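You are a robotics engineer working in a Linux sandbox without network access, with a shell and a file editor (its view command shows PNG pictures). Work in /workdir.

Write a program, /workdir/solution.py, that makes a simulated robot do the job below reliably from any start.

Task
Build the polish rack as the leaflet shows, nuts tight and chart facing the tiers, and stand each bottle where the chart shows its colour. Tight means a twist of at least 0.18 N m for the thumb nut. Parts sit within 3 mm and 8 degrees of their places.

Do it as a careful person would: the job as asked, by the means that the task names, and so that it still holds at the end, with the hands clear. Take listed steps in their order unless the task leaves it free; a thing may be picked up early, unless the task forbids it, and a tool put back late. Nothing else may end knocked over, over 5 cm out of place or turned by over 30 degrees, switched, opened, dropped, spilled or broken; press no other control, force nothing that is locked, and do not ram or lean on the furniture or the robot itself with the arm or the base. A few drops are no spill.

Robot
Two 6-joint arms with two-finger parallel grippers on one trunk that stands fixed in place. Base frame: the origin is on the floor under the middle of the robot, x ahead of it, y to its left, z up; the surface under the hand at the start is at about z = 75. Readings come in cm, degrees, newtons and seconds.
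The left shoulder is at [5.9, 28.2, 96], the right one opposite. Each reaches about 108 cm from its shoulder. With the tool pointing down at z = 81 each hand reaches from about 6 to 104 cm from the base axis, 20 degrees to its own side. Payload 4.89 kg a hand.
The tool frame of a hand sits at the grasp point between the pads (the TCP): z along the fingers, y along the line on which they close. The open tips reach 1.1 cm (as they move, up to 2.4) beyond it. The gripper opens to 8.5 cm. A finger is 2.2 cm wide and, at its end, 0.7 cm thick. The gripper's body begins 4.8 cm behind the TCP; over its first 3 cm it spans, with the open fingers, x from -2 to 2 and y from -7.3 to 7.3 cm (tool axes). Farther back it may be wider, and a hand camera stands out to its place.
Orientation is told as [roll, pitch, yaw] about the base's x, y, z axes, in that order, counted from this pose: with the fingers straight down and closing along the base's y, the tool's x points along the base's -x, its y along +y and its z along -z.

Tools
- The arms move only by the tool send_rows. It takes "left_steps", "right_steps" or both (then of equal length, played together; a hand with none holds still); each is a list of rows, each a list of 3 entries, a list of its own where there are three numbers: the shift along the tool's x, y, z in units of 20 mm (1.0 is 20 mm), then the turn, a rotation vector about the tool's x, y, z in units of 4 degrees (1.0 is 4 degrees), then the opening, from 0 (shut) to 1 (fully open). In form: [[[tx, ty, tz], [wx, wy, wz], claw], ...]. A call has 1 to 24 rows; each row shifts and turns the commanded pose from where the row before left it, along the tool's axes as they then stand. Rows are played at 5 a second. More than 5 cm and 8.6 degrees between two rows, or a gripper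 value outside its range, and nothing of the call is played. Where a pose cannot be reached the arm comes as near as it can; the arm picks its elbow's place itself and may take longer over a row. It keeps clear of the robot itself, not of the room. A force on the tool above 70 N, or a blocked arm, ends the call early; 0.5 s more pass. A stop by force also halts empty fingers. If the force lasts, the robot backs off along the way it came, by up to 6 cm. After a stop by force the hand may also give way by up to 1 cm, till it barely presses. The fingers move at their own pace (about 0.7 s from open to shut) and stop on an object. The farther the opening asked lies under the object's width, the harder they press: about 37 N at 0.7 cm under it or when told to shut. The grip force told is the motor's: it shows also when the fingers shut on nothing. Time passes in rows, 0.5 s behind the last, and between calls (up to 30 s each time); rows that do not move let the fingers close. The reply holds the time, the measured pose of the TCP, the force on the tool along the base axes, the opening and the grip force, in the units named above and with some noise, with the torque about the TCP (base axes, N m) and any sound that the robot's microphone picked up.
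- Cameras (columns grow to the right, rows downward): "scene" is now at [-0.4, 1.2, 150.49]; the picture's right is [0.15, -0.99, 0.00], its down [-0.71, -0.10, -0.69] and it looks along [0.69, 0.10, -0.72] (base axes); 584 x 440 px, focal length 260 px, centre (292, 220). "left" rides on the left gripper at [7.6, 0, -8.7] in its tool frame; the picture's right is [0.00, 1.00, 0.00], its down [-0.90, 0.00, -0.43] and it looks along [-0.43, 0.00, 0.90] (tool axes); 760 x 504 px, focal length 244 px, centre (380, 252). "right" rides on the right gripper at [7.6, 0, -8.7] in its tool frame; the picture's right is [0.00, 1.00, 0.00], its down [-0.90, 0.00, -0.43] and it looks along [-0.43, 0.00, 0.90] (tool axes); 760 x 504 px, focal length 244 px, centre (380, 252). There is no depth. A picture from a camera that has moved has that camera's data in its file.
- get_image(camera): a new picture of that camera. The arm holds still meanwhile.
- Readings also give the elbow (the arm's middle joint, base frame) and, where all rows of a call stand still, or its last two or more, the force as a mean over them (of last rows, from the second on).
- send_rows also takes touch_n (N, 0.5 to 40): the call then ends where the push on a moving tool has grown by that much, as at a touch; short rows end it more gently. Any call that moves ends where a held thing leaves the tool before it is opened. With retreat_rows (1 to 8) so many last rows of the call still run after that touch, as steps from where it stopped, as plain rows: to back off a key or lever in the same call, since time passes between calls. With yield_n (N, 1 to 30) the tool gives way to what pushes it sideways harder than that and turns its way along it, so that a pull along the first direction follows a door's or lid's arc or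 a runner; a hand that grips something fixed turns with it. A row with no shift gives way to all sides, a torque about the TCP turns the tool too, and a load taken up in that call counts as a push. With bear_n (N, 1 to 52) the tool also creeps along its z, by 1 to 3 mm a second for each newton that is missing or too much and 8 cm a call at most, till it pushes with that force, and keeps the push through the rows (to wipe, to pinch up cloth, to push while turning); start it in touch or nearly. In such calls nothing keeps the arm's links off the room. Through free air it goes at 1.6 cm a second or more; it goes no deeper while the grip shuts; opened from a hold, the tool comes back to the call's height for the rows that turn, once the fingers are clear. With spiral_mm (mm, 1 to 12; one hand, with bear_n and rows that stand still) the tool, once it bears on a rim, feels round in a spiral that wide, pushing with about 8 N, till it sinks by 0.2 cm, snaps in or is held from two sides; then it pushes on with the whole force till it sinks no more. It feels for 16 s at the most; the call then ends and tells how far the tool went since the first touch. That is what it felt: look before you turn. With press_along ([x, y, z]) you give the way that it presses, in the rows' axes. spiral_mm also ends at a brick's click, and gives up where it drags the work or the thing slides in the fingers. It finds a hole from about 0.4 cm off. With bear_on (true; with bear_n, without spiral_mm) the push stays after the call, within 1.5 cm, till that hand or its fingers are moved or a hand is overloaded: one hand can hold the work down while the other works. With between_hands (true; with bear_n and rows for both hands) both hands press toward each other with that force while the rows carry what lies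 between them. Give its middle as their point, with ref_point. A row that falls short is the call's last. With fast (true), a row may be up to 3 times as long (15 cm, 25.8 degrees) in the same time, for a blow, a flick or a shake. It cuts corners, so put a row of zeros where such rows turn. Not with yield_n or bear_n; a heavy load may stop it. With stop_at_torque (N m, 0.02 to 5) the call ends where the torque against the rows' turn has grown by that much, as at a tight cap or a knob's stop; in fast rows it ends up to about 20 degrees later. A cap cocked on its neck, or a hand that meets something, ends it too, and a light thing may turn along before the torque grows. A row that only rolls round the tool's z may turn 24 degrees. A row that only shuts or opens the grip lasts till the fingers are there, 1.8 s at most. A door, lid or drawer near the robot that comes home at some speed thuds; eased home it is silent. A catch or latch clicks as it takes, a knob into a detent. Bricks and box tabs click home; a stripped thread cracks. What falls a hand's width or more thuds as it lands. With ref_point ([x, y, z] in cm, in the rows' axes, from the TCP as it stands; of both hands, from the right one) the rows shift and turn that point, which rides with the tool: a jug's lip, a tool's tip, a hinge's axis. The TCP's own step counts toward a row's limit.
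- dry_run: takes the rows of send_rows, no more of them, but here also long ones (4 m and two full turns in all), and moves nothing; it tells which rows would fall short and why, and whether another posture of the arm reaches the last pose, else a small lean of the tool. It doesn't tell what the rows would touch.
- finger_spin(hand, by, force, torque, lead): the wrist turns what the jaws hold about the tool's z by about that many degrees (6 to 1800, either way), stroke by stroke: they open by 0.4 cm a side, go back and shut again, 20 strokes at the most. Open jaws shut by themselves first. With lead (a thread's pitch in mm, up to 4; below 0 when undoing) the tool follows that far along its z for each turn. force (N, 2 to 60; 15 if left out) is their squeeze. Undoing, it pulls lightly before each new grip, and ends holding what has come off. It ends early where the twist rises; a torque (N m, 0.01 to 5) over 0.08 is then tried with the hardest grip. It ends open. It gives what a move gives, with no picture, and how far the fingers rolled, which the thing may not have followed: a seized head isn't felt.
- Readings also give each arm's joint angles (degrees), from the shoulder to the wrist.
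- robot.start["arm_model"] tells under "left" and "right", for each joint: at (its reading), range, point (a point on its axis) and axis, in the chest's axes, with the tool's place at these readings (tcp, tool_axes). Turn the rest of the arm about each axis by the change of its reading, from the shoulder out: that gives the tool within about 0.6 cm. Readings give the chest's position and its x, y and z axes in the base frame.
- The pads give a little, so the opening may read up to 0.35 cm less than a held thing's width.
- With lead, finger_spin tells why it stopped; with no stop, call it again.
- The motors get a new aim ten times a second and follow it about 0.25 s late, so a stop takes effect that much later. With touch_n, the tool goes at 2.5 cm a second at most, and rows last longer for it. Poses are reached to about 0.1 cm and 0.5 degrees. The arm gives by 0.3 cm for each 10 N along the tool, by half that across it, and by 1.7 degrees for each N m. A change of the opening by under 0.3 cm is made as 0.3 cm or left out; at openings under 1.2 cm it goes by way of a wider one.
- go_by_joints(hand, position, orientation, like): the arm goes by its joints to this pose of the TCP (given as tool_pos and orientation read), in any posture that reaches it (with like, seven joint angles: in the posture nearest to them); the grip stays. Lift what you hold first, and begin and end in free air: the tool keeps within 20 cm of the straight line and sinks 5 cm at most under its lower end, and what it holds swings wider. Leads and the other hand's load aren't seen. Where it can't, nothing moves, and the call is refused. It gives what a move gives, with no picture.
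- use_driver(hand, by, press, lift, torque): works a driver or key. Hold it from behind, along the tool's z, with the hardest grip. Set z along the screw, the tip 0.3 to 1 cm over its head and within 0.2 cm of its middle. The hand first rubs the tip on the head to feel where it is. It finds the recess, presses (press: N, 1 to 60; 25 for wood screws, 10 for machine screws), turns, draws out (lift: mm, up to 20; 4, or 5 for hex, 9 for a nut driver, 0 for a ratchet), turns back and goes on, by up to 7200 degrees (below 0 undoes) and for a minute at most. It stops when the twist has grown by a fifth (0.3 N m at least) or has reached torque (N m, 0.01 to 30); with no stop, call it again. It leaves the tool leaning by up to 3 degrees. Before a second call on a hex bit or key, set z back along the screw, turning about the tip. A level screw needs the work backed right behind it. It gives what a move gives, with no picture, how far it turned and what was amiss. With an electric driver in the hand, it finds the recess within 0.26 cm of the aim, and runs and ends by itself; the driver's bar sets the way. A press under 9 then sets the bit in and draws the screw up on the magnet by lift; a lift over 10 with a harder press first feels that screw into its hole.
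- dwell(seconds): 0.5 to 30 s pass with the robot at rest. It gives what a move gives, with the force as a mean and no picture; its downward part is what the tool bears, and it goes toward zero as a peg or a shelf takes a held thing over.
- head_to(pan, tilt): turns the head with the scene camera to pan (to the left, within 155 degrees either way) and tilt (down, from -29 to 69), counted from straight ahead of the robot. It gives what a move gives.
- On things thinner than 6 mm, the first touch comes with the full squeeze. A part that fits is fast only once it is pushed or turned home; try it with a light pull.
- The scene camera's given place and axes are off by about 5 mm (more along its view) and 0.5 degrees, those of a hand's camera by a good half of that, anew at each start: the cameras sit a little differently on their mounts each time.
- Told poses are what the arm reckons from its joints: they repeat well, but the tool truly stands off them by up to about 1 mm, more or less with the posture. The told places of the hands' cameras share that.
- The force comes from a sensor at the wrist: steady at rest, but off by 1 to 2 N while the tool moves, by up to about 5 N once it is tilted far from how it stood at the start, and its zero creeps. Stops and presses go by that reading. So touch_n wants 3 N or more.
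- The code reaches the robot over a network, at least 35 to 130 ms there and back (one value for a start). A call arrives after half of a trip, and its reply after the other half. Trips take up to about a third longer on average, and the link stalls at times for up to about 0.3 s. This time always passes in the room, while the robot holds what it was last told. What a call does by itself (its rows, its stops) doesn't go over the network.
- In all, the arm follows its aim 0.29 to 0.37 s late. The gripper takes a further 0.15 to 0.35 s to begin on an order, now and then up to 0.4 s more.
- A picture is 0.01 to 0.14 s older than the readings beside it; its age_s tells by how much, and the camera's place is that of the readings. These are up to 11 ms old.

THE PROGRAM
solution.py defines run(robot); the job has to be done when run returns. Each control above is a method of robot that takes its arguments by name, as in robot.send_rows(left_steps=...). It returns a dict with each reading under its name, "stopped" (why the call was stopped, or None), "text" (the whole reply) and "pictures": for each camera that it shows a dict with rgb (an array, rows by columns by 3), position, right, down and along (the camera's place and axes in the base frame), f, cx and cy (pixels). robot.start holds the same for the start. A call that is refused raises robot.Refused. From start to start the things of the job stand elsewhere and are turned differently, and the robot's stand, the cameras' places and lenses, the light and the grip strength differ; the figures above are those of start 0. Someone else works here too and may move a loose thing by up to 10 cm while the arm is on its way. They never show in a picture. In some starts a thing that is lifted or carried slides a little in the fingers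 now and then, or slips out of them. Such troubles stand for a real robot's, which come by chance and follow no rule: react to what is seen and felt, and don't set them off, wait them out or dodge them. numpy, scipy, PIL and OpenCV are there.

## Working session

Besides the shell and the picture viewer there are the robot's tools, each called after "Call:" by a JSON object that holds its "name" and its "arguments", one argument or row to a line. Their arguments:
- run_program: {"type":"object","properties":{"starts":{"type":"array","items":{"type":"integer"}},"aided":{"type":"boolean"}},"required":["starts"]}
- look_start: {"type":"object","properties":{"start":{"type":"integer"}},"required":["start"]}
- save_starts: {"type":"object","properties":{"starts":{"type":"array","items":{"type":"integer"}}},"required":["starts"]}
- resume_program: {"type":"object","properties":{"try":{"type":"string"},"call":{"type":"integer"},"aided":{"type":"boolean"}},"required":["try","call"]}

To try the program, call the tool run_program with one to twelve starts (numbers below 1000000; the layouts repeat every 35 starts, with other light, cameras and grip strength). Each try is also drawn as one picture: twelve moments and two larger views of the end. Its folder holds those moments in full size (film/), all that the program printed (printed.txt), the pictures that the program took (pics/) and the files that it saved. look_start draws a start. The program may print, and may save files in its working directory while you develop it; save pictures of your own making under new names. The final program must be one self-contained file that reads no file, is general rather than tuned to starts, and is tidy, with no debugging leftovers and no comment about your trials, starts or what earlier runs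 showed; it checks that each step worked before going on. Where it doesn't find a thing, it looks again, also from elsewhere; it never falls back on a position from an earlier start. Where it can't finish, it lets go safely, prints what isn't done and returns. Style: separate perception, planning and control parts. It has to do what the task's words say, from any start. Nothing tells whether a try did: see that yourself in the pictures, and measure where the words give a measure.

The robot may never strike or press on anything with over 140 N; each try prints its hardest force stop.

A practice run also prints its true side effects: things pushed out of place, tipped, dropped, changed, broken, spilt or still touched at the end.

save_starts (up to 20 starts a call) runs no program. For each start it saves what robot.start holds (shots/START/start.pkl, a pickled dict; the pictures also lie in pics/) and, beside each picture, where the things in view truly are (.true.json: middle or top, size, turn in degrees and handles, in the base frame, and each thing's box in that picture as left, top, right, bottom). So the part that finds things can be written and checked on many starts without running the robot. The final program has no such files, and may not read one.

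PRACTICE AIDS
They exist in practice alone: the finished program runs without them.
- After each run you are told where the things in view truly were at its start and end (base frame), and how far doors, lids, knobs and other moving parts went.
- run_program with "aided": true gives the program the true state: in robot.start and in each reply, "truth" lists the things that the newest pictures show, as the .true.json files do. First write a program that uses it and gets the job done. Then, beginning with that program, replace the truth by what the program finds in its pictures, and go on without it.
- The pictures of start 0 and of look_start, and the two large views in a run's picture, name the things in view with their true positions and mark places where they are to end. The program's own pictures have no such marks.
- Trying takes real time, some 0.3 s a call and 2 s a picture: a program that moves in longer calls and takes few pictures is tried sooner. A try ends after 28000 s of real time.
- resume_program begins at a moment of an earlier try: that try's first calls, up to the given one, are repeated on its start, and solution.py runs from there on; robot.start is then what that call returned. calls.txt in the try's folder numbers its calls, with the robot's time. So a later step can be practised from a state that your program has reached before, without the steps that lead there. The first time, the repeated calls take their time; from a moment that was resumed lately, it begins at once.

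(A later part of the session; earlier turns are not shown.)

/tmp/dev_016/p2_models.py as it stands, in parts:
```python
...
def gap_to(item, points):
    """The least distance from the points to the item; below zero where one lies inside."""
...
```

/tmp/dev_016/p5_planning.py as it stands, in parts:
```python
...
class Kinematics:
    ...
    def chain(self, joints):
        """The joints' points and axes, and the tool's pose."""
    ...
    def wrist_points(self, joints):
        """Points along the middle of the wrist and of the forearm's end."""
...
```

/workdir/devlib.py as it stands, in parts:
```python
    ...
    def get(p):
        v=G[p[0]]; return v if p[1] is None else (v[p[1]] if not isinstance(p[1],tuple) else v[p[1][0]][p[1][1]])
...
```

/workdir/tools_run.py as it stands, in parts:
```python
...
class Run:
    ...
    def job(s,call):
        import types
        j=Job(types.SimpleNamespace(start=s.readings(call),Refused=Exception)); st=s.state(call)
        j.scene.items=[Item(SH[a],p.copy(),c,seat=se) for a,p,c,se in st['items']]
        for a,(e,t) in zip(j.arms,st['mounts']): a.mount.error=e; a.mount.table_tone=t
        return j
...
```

View /workdir/runs/016_start81/film.png

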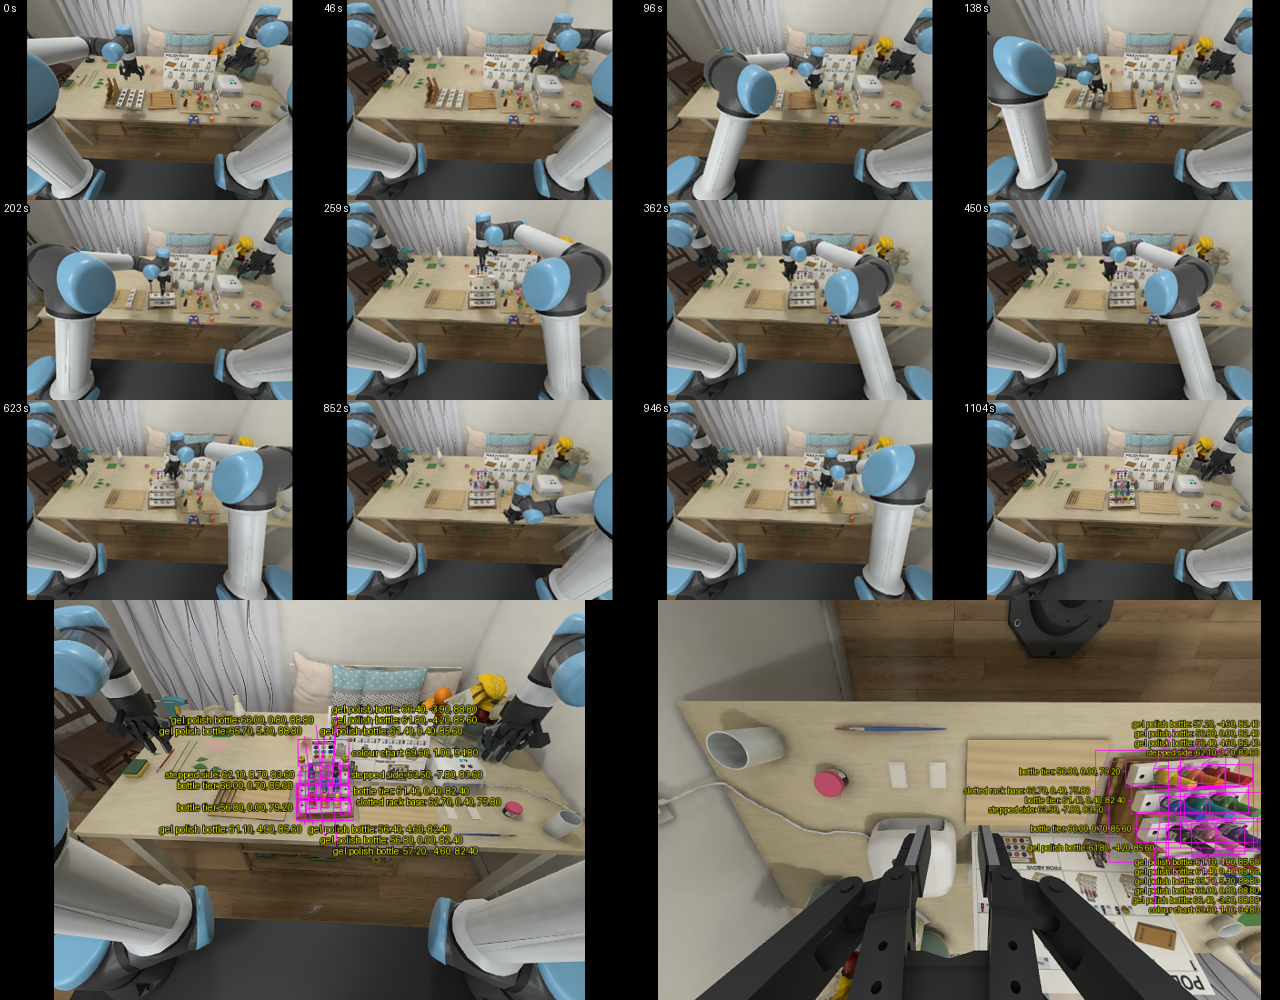

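```bash
cd /workdir; cat tools_run.py; cat runs/016_start81/printed.txt; grep -n -B9 -A14 '!!' runs/016_start81/log.txt | cut -c1-190 | head -150
```

```text
# offline access to a dev run: R=Run('013_start5'); R.view(call), R.scene(call), R.job(call)
exec(open('/workdir/devlib.py').read())
SH={s.name:s for s in (BASE,SIDE,TIER,CHART,NUT,BOTTLE,*FIXTURES)}
class Run:
    def __init__(s,name):
        s.dir=f'/workdir/runs/{name}'; s.tape=pickle.load(open(s.dir+'/tape.pkl','rb'))
        try: s.states=pickle.load(open(s.dir+'/states.pkl','rb'))
        except FileNotFoundError: s.states=[]
    def state(s,call): return ([x for x in s.states if x['call']<=call] or s.states[:1])[-1]
    def readings(s,call):
        r={}
        for _,_,x in s.tape[:call+1]:
            if isinstance(x,dict): r.update(x)
        return r
    def job(s,call):
        import types
        j=Job(types.SimpleNamespace(start=s.readings(call),Refused=Exception)); st=s.state(call)
        j.scene.items=[Item(SH[a],p.copy(),c,seat=se) for a,p,c,se in st['items']]
        for a,(e,t) in zip(j.arms,st['mounts']): a.mount.error=e; a.mount.table_tone=t
        return j
    def pics(s): return [i for i,(n,k,r) in enumerate(s.tape) if n=='get_image']
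    def view(s,call,job=None):
        from PIL import Image
        job=job or s.job(call); side=s.tape[call][1]['camera']; j=s.job(call); arm=getattr(j,side)
        f=sorted(glob.glob(f'{s.dir}/pics/*.png'),key=lambda f:int(os.path.basename(f).split('_')[0]))[3+s.pics().index(call)]; d=dict(s.tape[call][2]['pictures'][side]); d['rgb']=np.array(Image.open(f).convert('RGB'))
        v=View(d,getattr(job,side).mount,arm.pose,arm.opening); v.side=side; v.call=call; return v
def crop(v,P,half=110,zoom=2):
    c=v.project(np.array([P]))[0][0].astype(int); im=np.clip(v.rgb[...,::-1],0,255).astype(np.uint8)
    im=cv2.copyMakeBorder(im,400,400,400,400,cv2.BORDER_CONSTANT); c=np.clip(c,-200,900)+400
    return cv2.resize(im[c[1]-half:c[1]+half,c[0]-half:c[0]+half],None,fx=zoom,fy=zoom,interpolation=cv2.INTER_CUBIC)
def sheet(ims,cols,name='/workdir/tmp/a.png'):
    h=max(i.shape[0] for i in ims); w=max(i.shape[1] for i in ims); rows=-(-len(ims)//cols); o=np.zeros((rows*h,cols*w,3),np.uint8)
    for k,i in enumerate(ims): o[k//cols*h:k//cols*h+i.shape[0],k%cols*w:k%cols*w+i.shape[1]]=i
    cv2.imwrite(name,o)
def sp(T): return (step_between(np.eye(4),T)*[1,1,1,57.3,57.3,57.3]).round(2).tolist()
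def held_truth(R,c,word='polish'):
    r=R.tape[c][2]; side=R.tape[c][1]['camera']; j=R.job(c); a=getattr(j,side); T=a.pose
    ts=[t for t in r.get('truth',[]) if word in t['name']]
    if not ts: return None
    t=min(ts,key=lambda t:np.linalg.norm(T[:3,3]-t['centre'])); return t,transform(inverse(T),np.array(t['centre'])),a
middle tier: the tier has slipped out of the fingers
purple bottle: the purple bottle has slipped out of the fingers
blue bottle: the blue bottle has slipped out of the fingers
teal bottle: the teal bottle has slid in the fingers
The rack is built and all bottles stand in their places.
62-[80 154s]  lower_to True h=-0.02 F[0.6, -0.1, 0.0] M[-0.01, 0.04, 0.01] o4.19 
63-[81 156s]  press_down (20, 6) {} z=78.21 F[-4.3, 3.1, 20.2] M[0.04, 0.14, 0.02] o4.19 
64-[81 156s]  insert True off [-0.03, 0.03, -0.03, -0.06, 0.2, 0.16] 
65-[83 160s]  follow STOP it fell short F[0.1, 0.0, -0.4] M[0.02, 0.03, -0.02] o5.81 
66-[84 160s]  track_rack True [0.01, -0.02, -0.02, 0.01, 0.0, 0.03] 
67-[84 160s]  sighting tier 1.00 
68-[84 160s] >attempt ===== middle tier
69-[84 160s]  plan tier [62.72, 25.14, 75.9] [0.0, 0.0, 87.51] s=1.00 left c=0.0 w=4.2 ['yaw -2 lean 0 gap 0.9', 'yaw -85 lean 0 gap 1.9'] 
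70-[88 166s]  confirm True tier [62.8, 25.1, 75.9] [-0.0, -0.0, -92.48] s=0.99 moved [0.03, 0.09, -0.0, -0.0, -0.0, 0.02] 
71:[92 173s] !!follow the tier has slipped out of the fingers
72-[92 173s] >recover .
73-[92 173s] >lose tier [62.78, 25.08, 78.4] [-0.0, -0.1, -92.8] s=0.99
74-[94 176s] >attempt ===== middle tier
75-[94 176s]  plan tier [63.04, 32.43, 75.9] [0.0, -0.0, 86.46] s=0.99 left c=0.5 w=4.2 ['yaw -4 lean 0 gap 0.7', 'yaw -85 lean 0 gap 1.8'] 
76-[98 179s]  confirm True tier [63.13, 32.41, 75.9] [0.0, -0.0, -93.48] s=0.98 moved [0.02, 0.09, -0.0, 0.0, -0.0, 0.05] 
77-[102 186s]  take F[0.6, -0.1, -1.0] M[0.01, 0.1, -0.02] o4.19 
78-[103 186s]  fit_held [-0.02, -0.0, 0.08, -0.32, -0.0, 0.0] s=0.95 
79-[105 192s]  measure_load slip [0.06, -0.02, 0.07, -0.27, -0.01, 0.0] s=0.96 F[0.4, 0.5, -0.5] M[-0.04, 0.06, 0.02] o4.19 
80-[105 192s]  track_rack True [-0.01, 0.01, 0.09, 0.01, 0.0, -0.06] 
81-[107 196s]  lower_to False h=-0.04 F[-0.2, 0.2, 1.6] M[0.06, -0.05, 0.01] o4.19 
82-[108 198s]  press_down (20, 6) {} z=81.45 F[-4.2, 2.1, 19.5] M[0.2, 0.01, 0.04] o4.19 
83-[108 198s]  insert True off [-0.03, 0.03, -0.05, -0.04, 0.0, 0.19] 
84-[110 202s]  follow STOP it fell short F[0.5, 0.1, -0.2] M[0.0, 0.07, -0.02] o5.02 
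85-[111 202s]  track_rack True [0.02, -0.0, -0.02, 0.01, 0.0, 0.01] 
--
162-[333 709s]  lower_to True h=-0.03 F[-0.2, 0.3, 1.1] M[-0.01, -0.03, 0.0] o1.72 
163-[333 709s]  insert True off [-0.0, 0.01, -0.03, -0.01, 0.15, -0.08] 
164-[336 712s]  track_rack True [-0.03, -0.0, -0.02, 0.01, 0.0, 0.02] 
165-[336 712s]  sighting pink bottle 0.81 
166-[336 712s] >attempt ===== purple bottle
167-[336 712s]  plan purple bottle NO PLAN gap Limits(gap=0.2, lean=68.0, swing=0) goals 8 
168-[336 712s]  plan bottle purple [47.76, -24.51, 76.36] [90.0, -79.95, -81.02] s=0.76 ASIDE right c=1.5 w=1.6 ['yaw 9 lean 0 gap 1.3', 'yaw -0 lean 0 gap 2.0'] 
169-[336 712s]  plan bottle purple [47.76, -24.51, 76.36] [90.0, -79.95, -81.02] s=0.76 right c=1.5 w=1.6 ['yaw 9 lean 0 gap 1.3', 'yaw -0 lean 0 gap 2.0'] 
170-[340 719s]  confirm True bottle purple [47.93, -24.49, 76.38] [-96.66, -90.0, 105.67] s=0.88 moved [0.02, -0.01, -0.18, 0.03, -0.0, 0.0] 
171:[344 726s] !!follow the purple bottle has slipped out of the fingers
172-[344 726s] >recover .
173-[344 726s] >lose bottle purple [47.91, -24.48, 78.89] [-90.0, -89.8, 99.1] s=0.88
174-[346 729s] >attempt ===== purple bottle
175-[346 729s] >search [ 44.4 -25.   78.9]
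176-[352 734s]  find_lacking True lacking [] 
177-[352 734s]  search True 
178-[352 734s]  plan purple bottle NO PLAN gap Limits(gap=0.2, lean=68.0, swing=0) goals 8 
179-[352 734s]  plan bottle purple [47.72, -24.41, 76.36] [90.0, -80.01, -78.26] s=0.94 ASIDE right c=1.5 w=1.6 ['yaw 12 lean 0 gap 1.5', 'yaw -0 lean 0 gap 2.0'] 
180-[352 734s]  plan bottle purple [47.72, -24.41, 76.36] [90.0, -80.01, -78.26] s=0.94 right c=1.5 w=1.6 ['yaw 12 lean 0 gap 1.5', 'yaw -0 lean 0 gap 2.0'] 
181-[356 742s]  confirm True bottle purple [47.72, -24.41, 76.38] [93.88, -90.0, -82.48] s=0.84 moved [0.02, 0.0, 0.0, -0.34, -0.0, -0.0] 
182-[360 750s]  take F[-0.7, 0.5, -0.5] M[-0.06, -0.09, -0.02] o1.68 
183-[361 750s]  fit_held [-0.08, 0.02, 0.09, 0.0, 2.67, -0.0] s=0.91 
184-[361 750s] >put_down [ 63.3 -37.9  77.3]
185-[363 754s]  measure_load slip [-0.03, -0.0, -0.07, -0.0, -0.0, -0.0] s=0.76 F[-0.5, -0.1, -0.4] M[0.02, -0.07, 0.01] o1.68 
--
207-[395 813s]  insert True off [0.05, 0.0, -0.08, -0.1, -0.05, -0.14] 
208-[398 815s]  track_rack True [-0.02, -0.01, -0.01, 0.0, 0.0, 0.01] 
209-[398 815s]  sighting purple bottle 0.82 
210-[398 815s] >attempt ===== blue bottle
211-[398 815s]  plan blue bottle NO PLAN gap Limits(gap=0.2, lean=68.0, swing=0) goals 8 
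212-[398 815s]  plan bottle blue [47.79, -21.72, 76.36] [-90.0, -80.45, 70.87] s=0.88 ASIDE right c=1.3 w=1.6 ['yaw -19 lean 15 gap 2.0', 'yaw -0 lean 15 gap 2.0'] 
213-[398 815s]  plan bottle blue [47.79, -21.72, 76.36] [-90.0, -80.45, 70.87] s=0.88 right c=1.3 w=1.6 ['yaw -19 lean 15 gap 2.0', 'yaw -0 lean 15 gap 2.0'] 
214-[402 822s]  confirm True bottle blue [47.88, -21.65, 76.38] [-90.91, -89.99, 72.37] s=0.84 moved [0.02, 0.09, -0.06, 0.6, -0.0, 0.01] 
215-[402 822s]  sighting red bottle 0.43 
216:[406 829s] !!follow the blue bottle has slipped out of the fingers
217-[406 829s] >recover .
218-[406 829s] >lose bottle blue [47.91, -21.68, 78.89] [-180.0, -90.0, 161.4] s=0.84
219-[408 832s] >attempt ===== blue bottle
220-[408 832s] >search [ 44.5 -20.5  78.9]
221-[414 837s]  find_lacking True lacking [] 
222-[414 837s]  search True 
223-[414 837s]  plan blue bottle NO PLAN gap Limits(gap=0.2, lean=68.0, swing=0) goals 8 
224-[414 837s]  plan bottle blue [47.82, -21.71, 76.33] [-90.0, -60.99, 71.78] s=0.93 ASIDE right c=1.5 w=1.6 ['yaw -18 lean 0 gap 2.0', 'yaw -0 lean 0 gap 2.0'] 
225-[414 837s]  plan bottle blue [47.82, -21.71, 76.33] [-90.0, -60.99, 71.78] s=0.93 right c=1.5 w=1.6 ['yaw -18 lean 0 gap 2.0', 'yaw -0 lean 0 gap 2.0'] 
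226-[418 845s]  confirm True bottle blue [47.83, -21.7, 76.38] [92.62, -90.0, -110.99] s=0.85 moved [0.05, 0.02, -0.01, -0.15, -0.0, -0.0] 
227-[422 852s]  take F[-0.7, 0.2, -0.5] M[-0.02, -0.08, -0.02] o1.68 
228-[423 852s]  fit_held [-0.09, 0.02, 0.06, -0.01, 2.49, 0.0] s=1.00 
229-[423 852s] >put_down [ 63.3 -37.9  77.3]
230-[425 857s]  measure_load slip [-0.11, 0.02, 0.02, -0.02, 2.54, 0.0] s=0.97 F[-0.5, 0.0, -0.1] M[0.01, -0.06, 0.0] o1.68 
--
252-[457 914s]  insert True off [-0.02, 0.01, -0.02, -0.03, 0.15, -0.31] 
253-[460 917s]  track_rack True [0.02, 0.03, -0.0, 0.0, 0.0, 0.0] 
254-[460 917s]  sighting blue bottle 0.81 
255-[460 917s] >attempt ===== teal bottle
256-[460 917s]  plan bottle teal [68.07, -16.47, 75.9] [-0.0, 0.0, -0.01] s=0.87 right c=0.0 w=1.6 ['yaw -0 lean 12 gap 1.8', 'yaw 5 lean 12 gap 0.9'] 
257-[464 922s]  confirm True bottle teal [68.07, -16.49, 75.9] [-0.0, 0.0, -0.01] s=0.83 moved [0.0, -0.02, -0.0, -0.0, -0.0, -0.0] 
258-[468 930s]  take F[-0.8, 0.4, -1.1] M[-0.05, -0.14, -0.02] o1.65 
259-[469 930s]  fit_held [0.0, 0.02, -1.25, 0.05, -0.01, -0.02] s=0.77 
260-[470 932s]  follow STOP stopped in row 7 (right hand): the force on the tool changed by as muc F[-0.5, 0.4, 1.1] M[-0.02, -0.11, 0.0] o1.65 
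261:[472 934s] !!check_lift the teal bottle has slid in the fingers
262-[472 934s] >recover .
263-[472 934s] >attempt ===== teal bottle
264-[472 934s]  plan bottle teal [68.07, -16.49, 75.9] [-0.0, 0.0, -0.01] s=0.83 right c=0.1 w=1.6 ['yaw 15 lean 0 gap 1.6', 'yaw 5 lean 0 gap 0.9'] 
265-[476 939s]  confirm True bottle teal [68.06, -16.45, 75.9] [0.0, 0.0, 14.99] s=0.83 moved [-0.0, 0.04, 0.0, 0.0, 0.0, 0.0] 
266-[480 946s]  take F[-0.5, -0.3, -0.5] M[0.06, -0.09, -0.02] o1.72 
267-[481 946s]  fit_held [0.01, 0.0, 0.0, 0.01, -0.0, -0.0] s=0.67 
268-[483 950s]  measure_load slip [-0.05, 0.0, 0.07, 0.01, -0.0, -0.0] s=0.48 F[-0.2, 0.1, -0.3] M[0.0, -0.03, 0.0] o1.68 
269-[483 950s]  track_rack True [-0.01, 0.0, 0.01, -0.0, -0.0, 0.02] 
270-[485 955s]  follow STOP stopped in row 12 (right hand): the force on the tool changed by as mu F[-0.4, 0.2, 1.0] M[-0.01, -0.09, 0.01] o1.68 
271-[485 955s]  lower_to True h=0.18 F[-0.4, 0.2, 1.0] M[-0.01, -0.09, 0.01] o1.68 
272-[485 955s]  insert True off [0.02, 0.05, 0.18, 0.1, -0.16, 0.04] 
273-[488 957s]  track_rack True [-0.01, -0.01, 0.01, -0.0, -0.0, -0.03] 
274-[488 957s]  sighting teal bottle 0.79 
275-[488 957s] >attempt ===== green bottle
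```

```bash
cd /workdir && cat > tmp/x1.py <<'E'
exec(open('/workdir/tools_run.py').read())
R=Run(sys.argv[1])
for c in map(int,sys.argv[2:]):
    n,k,r=R.tape[c]
    if isinstance(r,str): print(c,n,r); continue
    side='left' if 'left_steps' in k else 'right'
    print(c,n,{a:(len(b) if 'steps' in a else b) for a,b in k.items()},r.get('time'),r.get('stopped'),r.get(side+'_tool_pos'),r.get(side+'_orientation'),r.get(side+'_gripper_width'),r.get(side+'_grip_force'),[l for l in r.get('text','').split('\n') if 'heard' in l or 'sound' in l])
E
python3 tmp/x1.py 016_start81 91 92 93 343 344 405 406 82 83 109 110; grep -n -B5 -A8 '!!' runs/016_start71/log.txt runs/016_start63/log.txt runs/016_start102/log.txt -h | cut -c1-190
```

```text
91 send_rows {'left_steps': 1} 171.4 None [62.87, 25.09, 78.49] [-0.1, 0.1, -2.8] 4.19 25.4 []
92 send_rows {'left_steps': 4} 172.9 stopped in row 4 (left hand): the held thing left the tool; the commanded pose is now the measured one [62.85, 25.08, 80.99] [-0.1, 0.1, -2.8] 2.71 0.1 []
93 send_rows {'left_steps': 1} 174.4 None [62.85, 25.08, 81.0] [-0.1, 0.1, -2.8] 5.81 0.1 []
343 send_rows {'right_steps': 1} 724.8 None [42.52, -25.34, 77.95] [-0.2, -0.1, 9.1] 1.68 25.7 []
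344 send_rows {'right_steps': 4} 726.3 None [42.5, -25.34, 80.45] [-0.2, -0.1, 9.1] 1.09 1.6 []
405 send_rows {'right_steps': 1} 827.6 None [42.09, -19.73, 78.15] [0.0, -15.0, -18.6] 1.72 25.4 []
406 send_rows {'right_steps': 4} 829.1 stopped in row 4 (right hand): the held thing left the tool; the commanded pose is now the measured one [42.12, -19.73, 80.66] [0.0, -15.0, -18.6] 0.0 20.8 []
82 send_rows {'left_steps': 1} 158.4 None [56.61, 0.03, 80.84] [0.1, 0.1, -85.2] 5.81 0.1 []
83 send_rows {'left_steps': 3} 159.8 None [56.63, 0.04, 85.41] [0.1, 0.1, -85.2] 5.81 0.0 []
109 send_rows {'left_steps': 1} 200.5 None [61.23, 0.32, 84.02] [0.0, -0.2, -85.0] 5.02 0.1 []
110 send_rows {'left_steps': 3} 201.8 None [61.24, 0.3, 88.67] [0.1, -0.2, -85.0] 5.02 0.1 []
187-[358 790s]  confirm True bottle blue [47.13, -25.05, 76.33] [90.0, 75.0, -114.43] s=0.86 moved [0.01, 0.03, 0.04, 0.61, -0.16, 0.0] 
188-[362 797s]  take F[0.4, 0.4, -2.0] M[-0.15, 0.0, -0.09] o1.63 
189-[363 797s]  fit_held [-0.12, 0.01, -0.11, -0.01, 2.36, 0.0] s=0.78 
190-[363 797s] >put_down [ 68.6 -17.8  75.9]
191-[365 806s]  follow STOP it fell short F[-0.5, -0.5, 0.9] M[-0.1, 0.05, -0.03] o1.63 
192:[365 806s] !!put_down the left hand did not arrive: it fell short
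193-[365 806s] >recover .
194-[365 806s] >put_down [ 68.6 -17.8  75.9]
195-[367 809s]  measure_load slip [-0.03, 0.02, -0.17, 0.01, 2.99, -0.0] s=0.82 F[-1.1, 0.7, 0.6] M[-0.09, 0.02, -0.11] o1.63 
196-[369 815s]  follow STOP stopped in row 13 (left hand): the arm was blocked (forearm on somethi F[-1.5, 0.3, 0.4] M[-0.09, -0.01, -0.08] o1.63 
197-[369 815s]  lower_to True h=0.40 F[-1.5, 0.3, 0.4] M[-0.09, -0.01, -0.08] o1.63 
198-[371 817s] >attempt ===== blue bottle
199-[371 817s]  plan bottle blue [68.58, -17.75, 75.9] [0.0, 0.0, 0.0] s=0.82 right c=0.0 w=1.6 ['yaw 0 lean 12 gap 2.0', 'yaw 87 lean 12 gap 1.5'] 
200-[376 828s]  sighting blue bottle 0.22 
201-[376 828s]  confirm False bottle blue [68.32, -17.76, 75.0] [0.0, -0.0, -0.0] s=0.36 moved [-0.26, -0.01, -0.9, 0.0, -0.0, -0.0] 
202-[376 828s] >lose bottle blue [68.32, -17.76, 75.0] [0.0, -0.0, -0.0] s=0.36
203:[376 828s] !!pick the blue bottle is not where it was
204-[376 828s] >recover .
205-[376 828s] >attempt ===== blue bottle
206-[376 828s] >search [ 68.3 -17.8  78.6]
207-[382 834s]  find_lacking True lacking [] 
208-[382 834s]  search True 
209-[382 834s]  plan bottle blue [68.63, -18.24, 75.9] [-0.0, 0.0, 0.03] s=0.74 right c=0.1 w=1.6 ['yaw 0 lean 0 gap 2.0', 'yaw 87 lean 0 gap 1.4'] 
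210-[386 838s]  confirm True bottle blue [68.66, -18.26, 75.9] [0.0, -0.0, 0.03] s=0.68 moved [0.03, -0.02, -0.0, 0.0, -0.0, 0.0] 
211-[390 846s]  take F[0.8, 0.1, -1.5] M[0.01, 0.12, 0.01] o1.73 
--
84-[102 188s] >attempt ===== top tier
85-[102 188s]  plan tier [65.65, 40.67, 75.9] [-0.0, 0.0, 89.37] s=0.96 left c=0.5 w=4.2 ['yaw -1 lean 0 gap 0.7', 'yaw 90 lean 0 gap 1.8'] 
86-[106 193s]  sighting tier 0.02 
87-[106 193s]  confirm False tier [65.64, 40.69, 75.9] [0.0, 0.0, -90.65] s=0.45 moved [-0.02, -0.01, -0.0, -0.0, 0.0, -0.03] 
88-[106 193s] >lose tier [65.64, 40.69, 75.9] [0.0, 0.0, -90.65] s=0.45
89:[106 193s] !!pick the tier is not where it was
90-[106 193s] >recover .
91-[106 193s] >attempt ===== top tier
92-[106 193s] >search [65.6 40.7 76.9]
93-[112 200s]  find_lacking True lacking [] cpu2
94-[112 200s]  search True cpu3
95-[112 200s]  plan tier [64.25, 34.83, 75.9] [-0.0, 0.0, 67.72] s=1.00 left c=0.0 w=4.2 ['yaw -22 lean 0 gap 2.0', 'yaw 90 lean 0 gap 1.9'] 
96-[116 206s]  confirm True tier [64.2, 34.81, 75.9] [0.0, 0.0, -112.24] s=1.00 moved [0.04, -0.04, 0.0, 0.0, 0.0, 0.03] 
97-[120 214s]  take F[0.4, -0.2, -1.3] M[0.02, 0.04, -0.01] o4.20 
--
154-[245 500s] >attempt ===== right nut
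155-[245 500s]  plan nut [65.17, -25.35, 75.9] [0.0, -0.0, -0.0] s=0.89 right c=0.0 w=2.6 ['yaw 30 lean 0 gap 1.6', 'yaw 90 lean 0 gap 1.1'] 
156-[250 508s]  sighting nut 0.23 
157-[250 508s]  confirm False nut [65.15, -25.32, 75.9] [-0.0, 0.0, 29.75] s=0.90 moved [0.0, 0.03, -0.0, -0.0, 0.0, -0.25] 
158-[250 508s] >lose nut [65.15, -25.32, 75.9] [-0.0, 0.0, 29.75] s=0.90
159:[250 508s] !!pick the nut is not where it was
160-[250 508s] >recover .
161-[250 508s] >attempt ===== right nut
162-[250 508s] >search [ 65.2 -25.3  76.8]
163-[256 514s]  find_lacking True lacking [] 
164-[256 514s]  search True cpu3
165-[256 514s]  plan nut [65.17, -25.32, 75.9] [0.0, -0.0, 0.01] s=0.88 right c=0.0 w=2.6 ['yaw 30 lean 0 gap 1.6', 'yaw 90 lean 0 gap 1.1'] 
166-[260 521s]  confirm True nut [65.14, -25.32, 75.9] [-0.0, 0.0, 29.63] s=0.92 moved [-0.03, 0.02, -0.0, -0.0, 0.0, -0.38] 
167-[264 528s]  take F[0.3, 0.1, -1.3] M[0.0, 0.04, -0.03] o2.69 
--
54-[66 132s] >attempt ===== bottom tier
55-[66 132s]  plan tier [66.03, 16.87, 75.9] [-0.0, 0.0, 96.77] s=1.00 left c=0.0 w=4.2 ['yaw 7 lean 0 gap 0.9', 'yaw 90 lean 0 gap 2.0'] 
56-[70 136s]  confirm True tier [66.04, 16.85, 75.9] [0.0, 0.0, -83.25] s=0.97 moved [0.01, 0.01, 0.0, 0.0, 0.0, -0.01] 
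57-[74 144s]  take F[-1.0, -0.3, -1.5] M[0.03, -0.15, 0.0] o4.20 
58-[75 144s]  fit_held [-0.03, -0.04, 0.09, -0.11, 0.0, -0.06] s=0.95 
59:[76 145s] !!follow the tier has slipped out of the fingers
60-[76 145s] >recover .
61-[76 145s] >lose tier [66.01, 16.74, 88.24] [-0.1, -0.2, -82.7] s=0.97
62-[78 148s] >attempt ===== bottom tier
63-[78 148s]  plan tier [65.29, 24.13, 75.9] [-0.0, 0.0, 95.75] s=1.00 left c=0.5 w=4.2 ['yaw 6 lean 0 gap 1.3', 'yaw 90 lean 0 gap 2.0'] 
64-[82 151s]  confirm True tier [65.3, 24.1, 75.9] [0.0, -0.0, -84.22] s=0.95 moved [0.02, 0.0, 0.0, 0.0, 0.0, 0.03] 
65-[86 158s]  take F[-0.3, 0.2, -1.5] M[-0.03, -0.06, 0.0] o4.20 
66-[87 158s]  fit_held [-0.04, -0.03, 0.12, 0.34, -0.0, -0.0] s=0.97 
67-[89 162s]  measure_load slip [0.02, 0.0, 0.02, -0.12, -0.0, 0.03] s=0.96 F[-0.3, -0.3, -0.6] M[0.03, -0.05, 0.0] o4.20 
```

```bash
cd /workdir && python3 tmp/x1.py 016_start71 361 362 364 365 366 368 369 370 371; python3 - <<'E'
exec(open('/workdir/tools_run.py').read())
R=Run('016_start71')
for c in (362,364,365,366,368,369,371):
    r=R.tape[c][2]; print(c,r['left_joint angles'],r['left_elbow'],r['right_tool_pos'],r['right_elbow'],r['right_joint angles'])
print(R.tape[365][2]['text'][:600]); print(R.tape[369][2]['text'][:500])
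E
sed -n 180,187p runs/016_start71/log.txt | cut -c1-200; python3 tmp/x1.py 016_start102 74 76 77 78; ls runs/016_start71/film
```

```text
361 send_rows {'left_steps': 1} 795.7 None [41.36, -21.82, 78.29] [17.4, 28.8, 164.2] 1.63 38.7 []
362 send_rows {'left_steps': 4} 797.2 None [41.34, -21.81, 80.71] [17.3, 28.8, 164.1] 1.63 38.8 []
364 send_rows {'left_steps': 24} 804.0 None [56.07, -20.39, 92.47] [36.2, -4.6, -61.6] 1.63 38.8 []
365 send_rows {'left_steps': 18} 806.5 None [61.73, -19.77, 92.49] [36.6, -32.9, -17.5] 1.63 38.5 []
366 send_rows {'left_steps': 8} 808.9 None [66.55, -17.72, 86.4] [0.4, -59.8, -0.4] 1.63 38.6 []
368 send_rows {'left_steps': 2} 811.4 None [66.25, -17.7, 84.78] [-0.2, -62.8, 0.1] 1.63 39.5 []
369 send_rows {'left_steps': 13, 'touch_n': 4} 814.8 stopped in row 13 (left hand): the arm was blocked (forearm on something outside); the commanded pose is now the measured one [66.37, -18.19, 82.88] [-2.4, -63.7, 1.9] 1.63 38.9 []
370 send_rows {'left_steps': 1} 816.1 None [66.38, -18.17, 82.95] [-2.6, -63.8, 2.1] 2.39 0.1 []
371 send_rows {'left_steps': 3} 817.4 None [66.44, -18.07, 88.28] [-2.4, -63.7, 1.9] 2.39 0.1 []
362 [50.8, 41.4, 0.0, 104.3, 178.9, 91.1, -149.9] [23.21, 19.8, 127.89] [48.86, -40.09, 108.97] [-1.7, -39.1, 137.72] [-15.6, -11.0, 0.0, 107.7, 96.5, 90.0, -15.8]
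364 [51.6, 45.5, 0.0, 68.4, 125.6, 124.8, -12.3] [24.28, 17.8, 125.8] [48.85, -40.07, 108.98] [-1.7, -39.1, 137.72] [-15.6, -11.0, 0.0, 107.7, 96.5, 90.0, -15.8]
365 [51.0, 55.3, 0.0, 52.4, 110.6, 137.6, 43.4] [27.38, 14.4, 120.2] [48.86, -40.08, 108.98] [-1.61, -39.11, 137.71] [-15.6, -11.0, 0.0, 107.7, 96.5, 90.0, -15.8]
366 [45.7, 58.1, 0.0, 76.4, 184.7, 128.2, 27.1] [30.7, 15.7, 118.4] [48.85, -40.08, 108.98] [-1.69, -39.11, 137.7] [-15.6, -11.0, 0.0, 107.7, 96.5, 90.0, -15.8]
368 [46.2, 61.1, 0.0, 76.0, 190.6, 129.8, 25.4] [31.31, 14.7, 116.49] [48.87, -40.08, 108.97] [-1.61, -39.11, 137.72] [-15.6, -11.0, 0.0, 107.7, 96.5, 90.0, -15.8]
369 [46.3, 64.0, 0.0, 74.3, 193.1, 129.9, 25.5] [31.9, 13.89, 114.7] [48.85, -40.1, 108.97] [-1.61, -39.11, 137.72] [-15.6, -11.0, 0.0, 107.7, 96.5, 90.0, -15.8]
371 [46.2, 58.4, 0.0, 76.0, 189.3, 129.8, 25.4] [30.61, 15.41, 118.18] [48.87, -40.08, 108.97] [-1.61, -39.11, 137.72] [-15.6, -11.0, 0.0, 107.7, 96.5, 90.0, -15.8]
time: 806.5
left_tool_pos: [61.73, -19.77, 92.49]
left_orientation: [36.6, -32.9, -17.5]
left_ft_force: [-0.5, -0.5, 0.9]
left_ft_torque: [-0.1, 0.05, -0.03]
left_gripper_width: 1.63
left_grip_force: 38.5
left_joint angles: [51.0, 55.3, 0.0, 52.4, 110.6, 137.6, 43.4]
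left_elbow: [27.38, 14.4, 120.2]
left hand out of reach, approached as far as the arm can: row 9 (row 9: the arm would meet the other arm; short by 0.7 cm and 7.0 degrees)
right_tool_pos: [48.86, -40.08, 108.98]
right_orientation: [0.0, 0.1, 0.2]
right_ft_force: [0.7, 0.1, -0.7]
right_ft_torque: [0.0, 0.11, 0.02]
right_gripper_wid
time: 814.8
left_tool_pos: [66.37, -18.19, 82.88]
left_orientation: [-2.4, -63.7, 1.9]
left_ft_force: [-1.5, 0.3, 0.4]
left_ft_torque: [-0.09, -0.01, -0.08]
left_gripper_width: 1.63
left_grip_force: 38.9
left_joint angles: [46.3, 64.0, 0.0, 74.3, 193.1, 129.9, 25.5]
left_elbow: [31.9, 13.89, 114.7]
right_tool_pos: [48.85, -40.1, 108.97]
right_orientation: [0.0, 0.1, 0.2]
right_ft_force: [0.6, -0.3, -0.6]
right_ft_torque: [0.04, 0.09, 0.01]
right_gripper_width: 3.15
right_grip_force: 0.0
right_jo
[352 774s]  lower_to False h=-0.12 F[-0.2, 0.1, 3.3] M[-0.03, 0.03, -0.02] o1.68 
[352 774s]  insert True off [0.01, -0.06, -0.12, -0.16, 0.14, 0.13] 
[355 777s]  track_rack True [-0.0, 0.04, -0.05, 0.0, 0.01, 0.0] 
[355 777s]  sighting purple bottle 0.67 
[355 777s] >attempt ===== blue bottle
[355 777s]  plan bottle blue [47.18, -25.05, 76.33] [-90.0, -60.12, 66.2] s=0.83 ASIDE left c=1.6 w=1.6 ['yaw -20 lean 33 gap 2.0', 'yaw 2 lean 60 gap 2.0'] 
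[355 777s]  plan bottle blue [47.18, -25.05, 76.33] [-90.0, -60.12, 66.2] s=0.83 left c=1.4 w=1.6 ['yaw 160 lean 33 gap 2.0', 'yaw 45 lean 60 gap 0.7'] 
[358 790s]  confirm True bottle blue [47.13, -25.05, 76.33] [90.0, 75.0, -114.43] s=0.86 moved [0.01, 0.03, 0.04, 0.61, -0.16, 0.0] 
74 send_rows {'left_steps': 4} 143.5 None [66.02, 16.82, 80.94] [-0.1, 0.1, 6.8] 4.2 36.4 []
76 send_rows {'left_steps': 19} 145.1 stopped in row 5 (left hand): the held thing left the tool; the commanded pose is now the measured one [66.01, 16.75, 90.88] [-0.2, 0.2, 7.3] 2.72 0.1 []
77 send_rows {'left_steps': 1} 146.4 None [66.02, 16.74, 90.88] [-0.2, 0.2, 7.3] 5.8 0.0 []
78 send_rows {'left_steps': 2} 147.6 None [66.02, 16.74, 93.87] [-0.2, 0.2, 7.3] 5.8 0.0 []
00_0s.png
01_33s.png
02_100s.png
03_143s.png
04_182s.png
05_257s.png
06_325s.png
07_450s.png
08_561s.png
09_693s.png
10_966s.png
11_1025s.png
```

```bash
cd /workdir && python3 - <<'E'
exec(open('/workdir/tools_run.py').read())
np.set_printoptions(precision=1,suppress=True,linewidth=200)
R=Run('016_start71')
print(R.tape[0][2]['arm_model']['left'])
for c in (366,368,369):
    j=R.job(c); a=j.left
    P,A,T=a.kinematics.chain(a.joints)
    print(c,P,'\n',A.round(2).tolist(),T[:3,3]); W=a.kinematics.wrist_points(a.joints); print(W.tolist() and W.T)
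    for it in j.scene.items:
        g=gap_to(it,W)
        if g<14: print(it,it.place,round(g,1))
print([ (t['name'],t['centre']) for t in R.tape[367][2]['truth']])
E
```

```text
{'at': [5.65, 7.95, 0.0, 88.24, 96.22, 89.95, 5.69], 'range': [[-170.0, 170.0], [-95.0, 112.0], [0.0, 0.0], [2.0, 164.0], [-66.0, 273.0], [-170.0, 170.0], [-175.0, 175.0]], 'point': [[6.0, 42.0, 0.0], [4.64, 28.27, 0.0], [4.64, 28.27, 0.0], [11.78, 40.72, 42.09], [50.57, 36.89, 37.86], [49.32, 24.25, 37.86], [59.27, 23.26, 27.86]], 'axis': [[0.0, 0.0, -1.0], [0.0984, 0.9951, 0.0], [0.0, 0.0, 0.0], [0.0984, 0.9951, 0.0], [-0.0984, -0.9951, 0.0], [0.9951, -0.0984, 0.0004], [-0.0003, 0.0009, 1.0]], 'slides': [False, False, False, False, False, False, False], 'tcp': [59.27, 23.25, 13.66], 'tool_axes': [[-1.0, -0.0008, -0.0003], [-0.0008, 1.0, -0.0009], [0.0003, -0.0009, -1.0]]}
366 [[  6.   42.   96. ]
 [ -3.9  32.4  96. ]
 [ 30.7  15.7 118.5]
 [ 50.2  -4.3  91. ]
 [ 41.1 -13.2  91. ]
 [ 54.2 -17.8  93.6]] 
 [[0.0, 0.0, -1.0], [0.72, 0.7, 0.0], [0.72, 0.7, 0.0], [-0.72, -0.7, -0.0], [0.45, -0.46, 0.77], [-0.86, 0.0, 0.5]] [ 66.5 -17.8  86.5]
[[ 42.4  45.   47.6  50.2  50.2  47.2  44.2  41.1  41.1  42.6  44.1  45.6]
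 [  3.7   1.   -1.7  -4.3  -4.3  -7.3 -10.2 -13.2 -13.2 -14.7 -16.2 -17.8]
 [102.   98.3  94.6  91.   91.   91.   91.   91.   91.   93.5  96.1  98.7]]
tier [58.7  4.6 81.4] 10.4
tier [58.9  9.2 84.6] 12.3
tier [58.5 -0.  78.2] 11.1
side [50.5  6.4 76.7] 11.9
purple bottle [54.3  9.4 85.2] 12.3
nut [50.8 13.3 90.4] 13.7
368 [[  6.   42.   96. ]
 [ -3.9  32.5  96. ]
 [ 31.3  14.7 116.5]
 [ 49.7  -4.6  87.8]
 [ 40.6 -13.4  87.8]
 [ 53.6 -17.7  91.3]] 
 [[-0.0, 0.0, -1.0], [0.72, 0.69, -0.0], [0.72, 0.69, -0.0], [-0.72, -0.69, 0.0], [0.41, -0.43, 0.8], [-0.89, 0.0, 0.46]] [ 66.2 -17.7  84.8]
[[ 42.3  44.8  47.3  49.7  49.7  46.7  43.6  40.6  40.6  41.9  43.3  44.7]
 [  3.1   0.5  -2.   -4.6  -4.6  -7.5 -10.5 -13.4 -13.4 -14.8 -16.2 -17.7]
 [ 99.3  95.5  91.6  87.8  87.8  87.8  87.8  87.8  87.8  90.5  93.2  95.8]]
base [58.8  6.  76.6] 11.4
tier [58.7  4.6 81.4] 8.7
tier [58.9  9.2 84.6] 11.0
tier [58.5 -0.  78.2] 8.1
chart [59.1 12.9 89.6] 13.4
side [50.5  6.4 76.7] 9.4
orange bottle [ 56.7 -16.4  75.9] 13.4
teal bottle [ 62.1 -10.8  75.9] 13.8
blue bottle [ 47.2 -25.   76.3] 13.6
purple bottle [54.3  9.4 85.2] 12.3
nut [50.8 13.3 90.4] 13.2
tray [ 61.4 -23.4  75.9] 12.6
369 [[  6.   42.   96. ]
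 [ -4.   32.4  96. ]
 [ 31.9  13.9 114.6]
 [ 49.9  -5.   85.4]
 [ 40.7 -13.7  85.4]
 [ 53.7 -18.   89.1]] 
 [[0.0, 0.0, -1.0], [0.72, 0.69, 0.0], [0.72, 0.69, 0.0], [-0.72, -0.69, -0.0], [0.4, -0.42, 0.82], [-0.9, 0.01, 0.44]] [ 66.4 -18.1  82.8]
[[ 42.7  45.1  47.5  49.9  49.9  46.8  43.8  40.7  40.7  42.   43.4  44.7]
 [  2.6   0.1  -2.5  -5.   -5.   -7.9 -10.8 -13.7 -13.7 -15.1 -16.5 -17.9]
 [ 97.1  93.2  89.3  85.4  85.4  85.4  85.4  85.4  85.4  88.1  90.8  93.5]]
base [58.8  6.  76.6] 9.1
tier [58.7  4.6 81.4] 8.1
tier [58.9  9.2 84.6] 10.5
tier [58.5 -0.  78.2] 6.1
chart [59.1 12.9 89.6] 13.1
side [50.5  6.4 76.7] 7.6
orange bottle [ 56.7 -16.4  75.9] 12.4
teal bottle [ 62.1 -10.8  75.9] 12.9
blue bottle [ 47.2 -25.   76.3] 11.5
purple bottle [54.3  9.4 85.2] 12.3
nut [50.8 13.3 90.4] 13.1
tray [ 61.4 -23.4  75.9] 10.2
[('slotted rack base', [58.8, 5.9, 75.8]), ('stepped side', [50.5, 6.3, 83.6]), ('stepped side', [67.1, 5.5, 83.6]), ('bottle tier', [59.0, 9.2, 85.6]), ('bottle tier', [58.8, 4.5, 82.4]), ('bottle tier', [58.6, -0.1, 79.2]), ('gel polish bottle', [60.3, -22.5, 79.5]), ('gel polish bottle', [56.7, -16.5, 79.5]), ('gel polish bottle', [75.3, -29.9, 78.1]), ('gel polish bottle', [54.9, -23.9, 79.5]), ('gel polish bottle', [62.1, -10.9, 79.5]), ('gel polish bottle', [68.6, -17.8, 83.3]), ('gel polish bottle', [54.4, 9.5, 88.8]), ('gel polish bottle', [59.1, 9.2, 88.8]), ('gel polish bottle', [63.7, 9.0, 88.8]), ('colour chart', [59.2, 12.8, 94.8])]
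```

View /workdir/runs/016_start71/film.png

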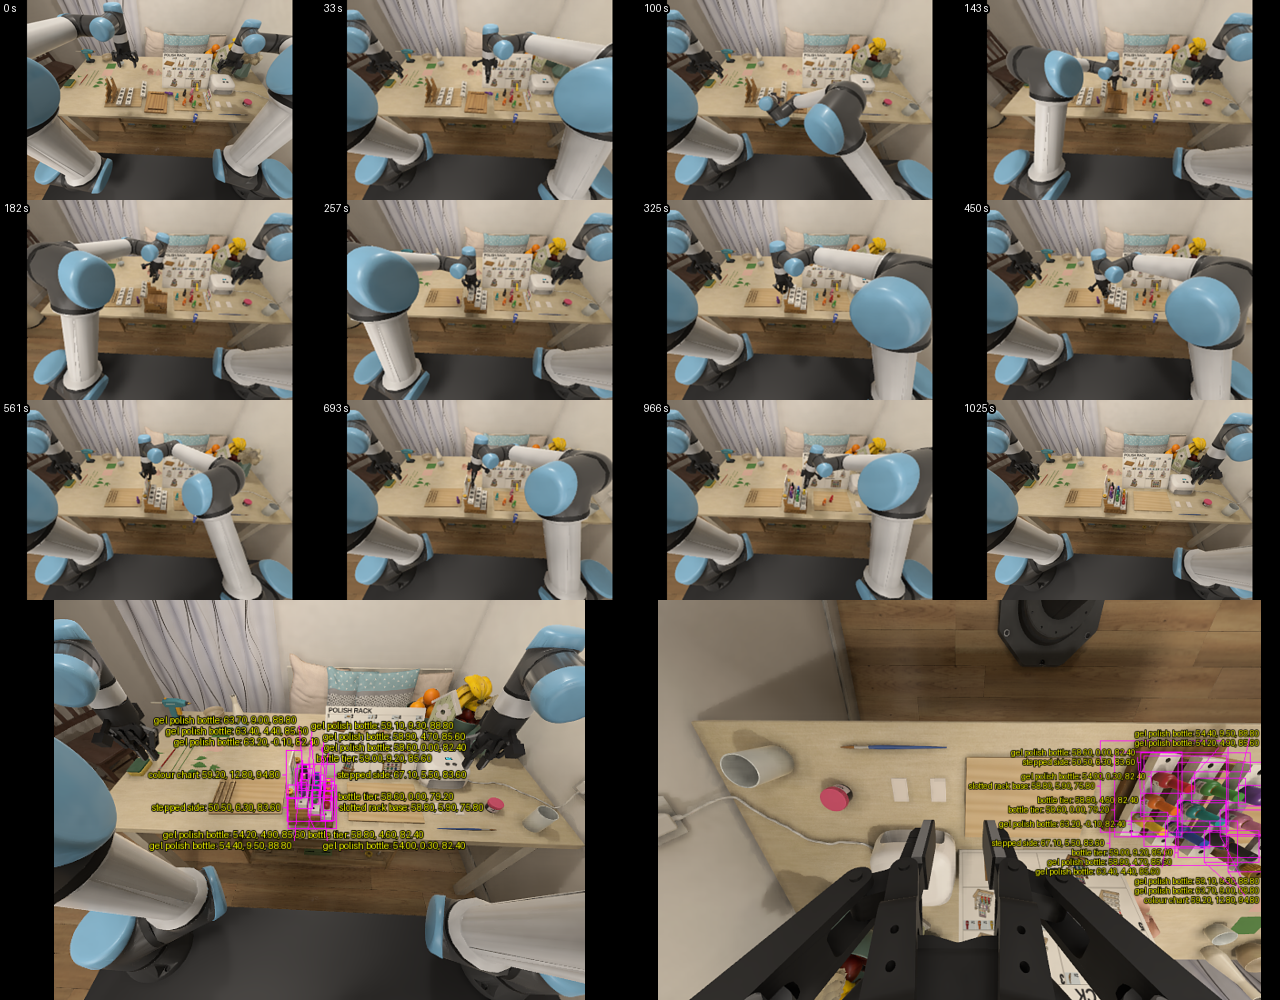

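```bash
cd /workdir && python3 - <<'E'
exec(open('/workdir/tools_run.py').read())
R=Run('016_start81')
for c in (80,81,82,83,84,85):
    n,k,r=R.tape[c]
    if n=='send_rows': print(c,k['left_steps'][:3],r['time'],r['left_tool_pos'],r['left_ft_force'],r['text'][r['text'].find('left_elbow'):][:300].split('right_tool')[0].replace('\n',' | '))
E
grep -c 'fell short' runs/016*/log.txt; grep -h 'tighten' runs/016*/log.txt | cut -c1-100; grep -h 'STOP' runs/016*/log.txt | sed 's/.*STOP //; s/row [0-9]*//; s/ F\[.*//' | sort | uniq -c
```

```text
80 [[[-0.0006, 8e-06, 0.198979], [0.001233, -0.000701, 0.002036], 0.31764705882352945], [[-0.00059, 2.5e-05, 0.198979], [0.001233, -0.000701, 0.002036], 0.31764705882352945], [[-0.00058, 4.2e-05, 0.198979], [0.001233, -0.000701, 0.002036], 0.31764705882352945]] 154.4 [56.58, 0.05, 80.84] [0.6, -0.1, 0.0] left_elbow: [27.41, 29.78, 130.6] | 
81 [[[0.0, 0.0, 0.0], [0.0, 0.0, 0.0], 0.31764705882352945], [[0.0, 0.0, 0.0], [0.0, 0.0, 0.0], 0.31764705882352945], [[0.0, 0.0, 0.0], [0.0, 0.0, 0.0], 0.31764705882352945]] 156.3 [56.6, 0.03, 80.83] [-4.3, 3.1, 20.2] left_elbow: [27.49, 29.8, 130.59] | 
82 [[[0.0, 0.0, 0.0], [0.0, 0.0, 0.0], 0.6823529411764706]] 158.4 [56.61, 0.03, 80.84] [0.1, -0.4, 0.0] left_elbow: [27.49, 29.8, 130.59] | 
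83 [[[0.0016, 0.00288, -0.916661], [0.0, -0.0, 0.0], 0.6823529411764706], [[0.0016, 0.00288, -0.916661], [0.0, 0.0, 0.0], 0.6823529411764706], [[0.0016, 0.00288, -0.916661], [0.0, 0.0, 0.0], 0.6823529411764706]] 159.8 [56.63, 0.04, 85.41] [0.1, 0.0, -0.4] left_elbow: [25.39, 30.91, 132.19] | 
85 [[[0.002238, 0.002238, -1.282106], [0.0, -0.0, -0.0], 0.6823529411764706], [[0.002238, 0.002238, -1.282106], [0.0, 0.0, 0.0], 0.6823529411764706], [[0.0, 0.0, 0.0], [-0.0, 0.0, 0.0], 0.6823529411764706]] 164.1 [64.98, 29.02, 90.53] [0.2, 0.3, 0.1] left_elbow: [21.7, 41.41, 135.52] | 
runs/016_start102/log.txt:6
runs/016_start63/log.txt:6
runs/016_start71/log.txt:7
runs/016_start81/log.txt:5
[245 507s]  tighten 0.310 z=93.50 F[-0.9, 0.0, -0.3] M[-0.01, -0.12, 0.32] o2.60 
[321 705s]  tighten 0.290 z=93.55 F[-0.7, -0.7, 0.4] M[0.08, -0.06, 0.29] o2.60 
[242 498s]  tighten 0.310 z=93.59 F[0.0, 0.1, 2.1] M[-0.03, -0.03, 0.33] o2.60 
[322 690s]  tighten 0.270 z=93.61 F[0.7, -0.3, 2.9] M[0.01, 0.07, 0.27] o2.65 
[222 479s]  tighten 0.350 z=93.60 F[0.8, 0.0, -1.2] M[0.01, 0.1, 0.35] o2.65 
[299 669s]  tighten 0.315 z=93.61 F[0.6, -0.5, -1.2] M[0.04, 0.08, 0.32] o2.65 
[223 463s]  tighten 0.280 z=93.38 F[-0.5, 0.5, -0.3] M[-0.06, -0.08, 0.28] o2.61 
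[301 658s]  tighten 0.310 z=93.61 F[-0.6, -0.4, 0.0] M[0.07, -0.1, 0.31] o2.64 
     23 it fell short
      1 stopped in  (left hand): it sank and bears again, or is held from
      1 stopped in  (left hand): the arm was blocked (forearm on somethi
     16 stopped in  (left hand): the force on the tool changed by as muc
      3 stopped in  (left hand): the force on the tool changed by as much
      2 stopped in  (left hand): the torque grew by the amount asked; the
     41 stopped in  (right hand): the force on the tool changed by as mu
      6 stopped in  (right hand): the force on the tool changed by as muc
      6 stopped in  (right hand): the torque grew by the amount asked; th
```

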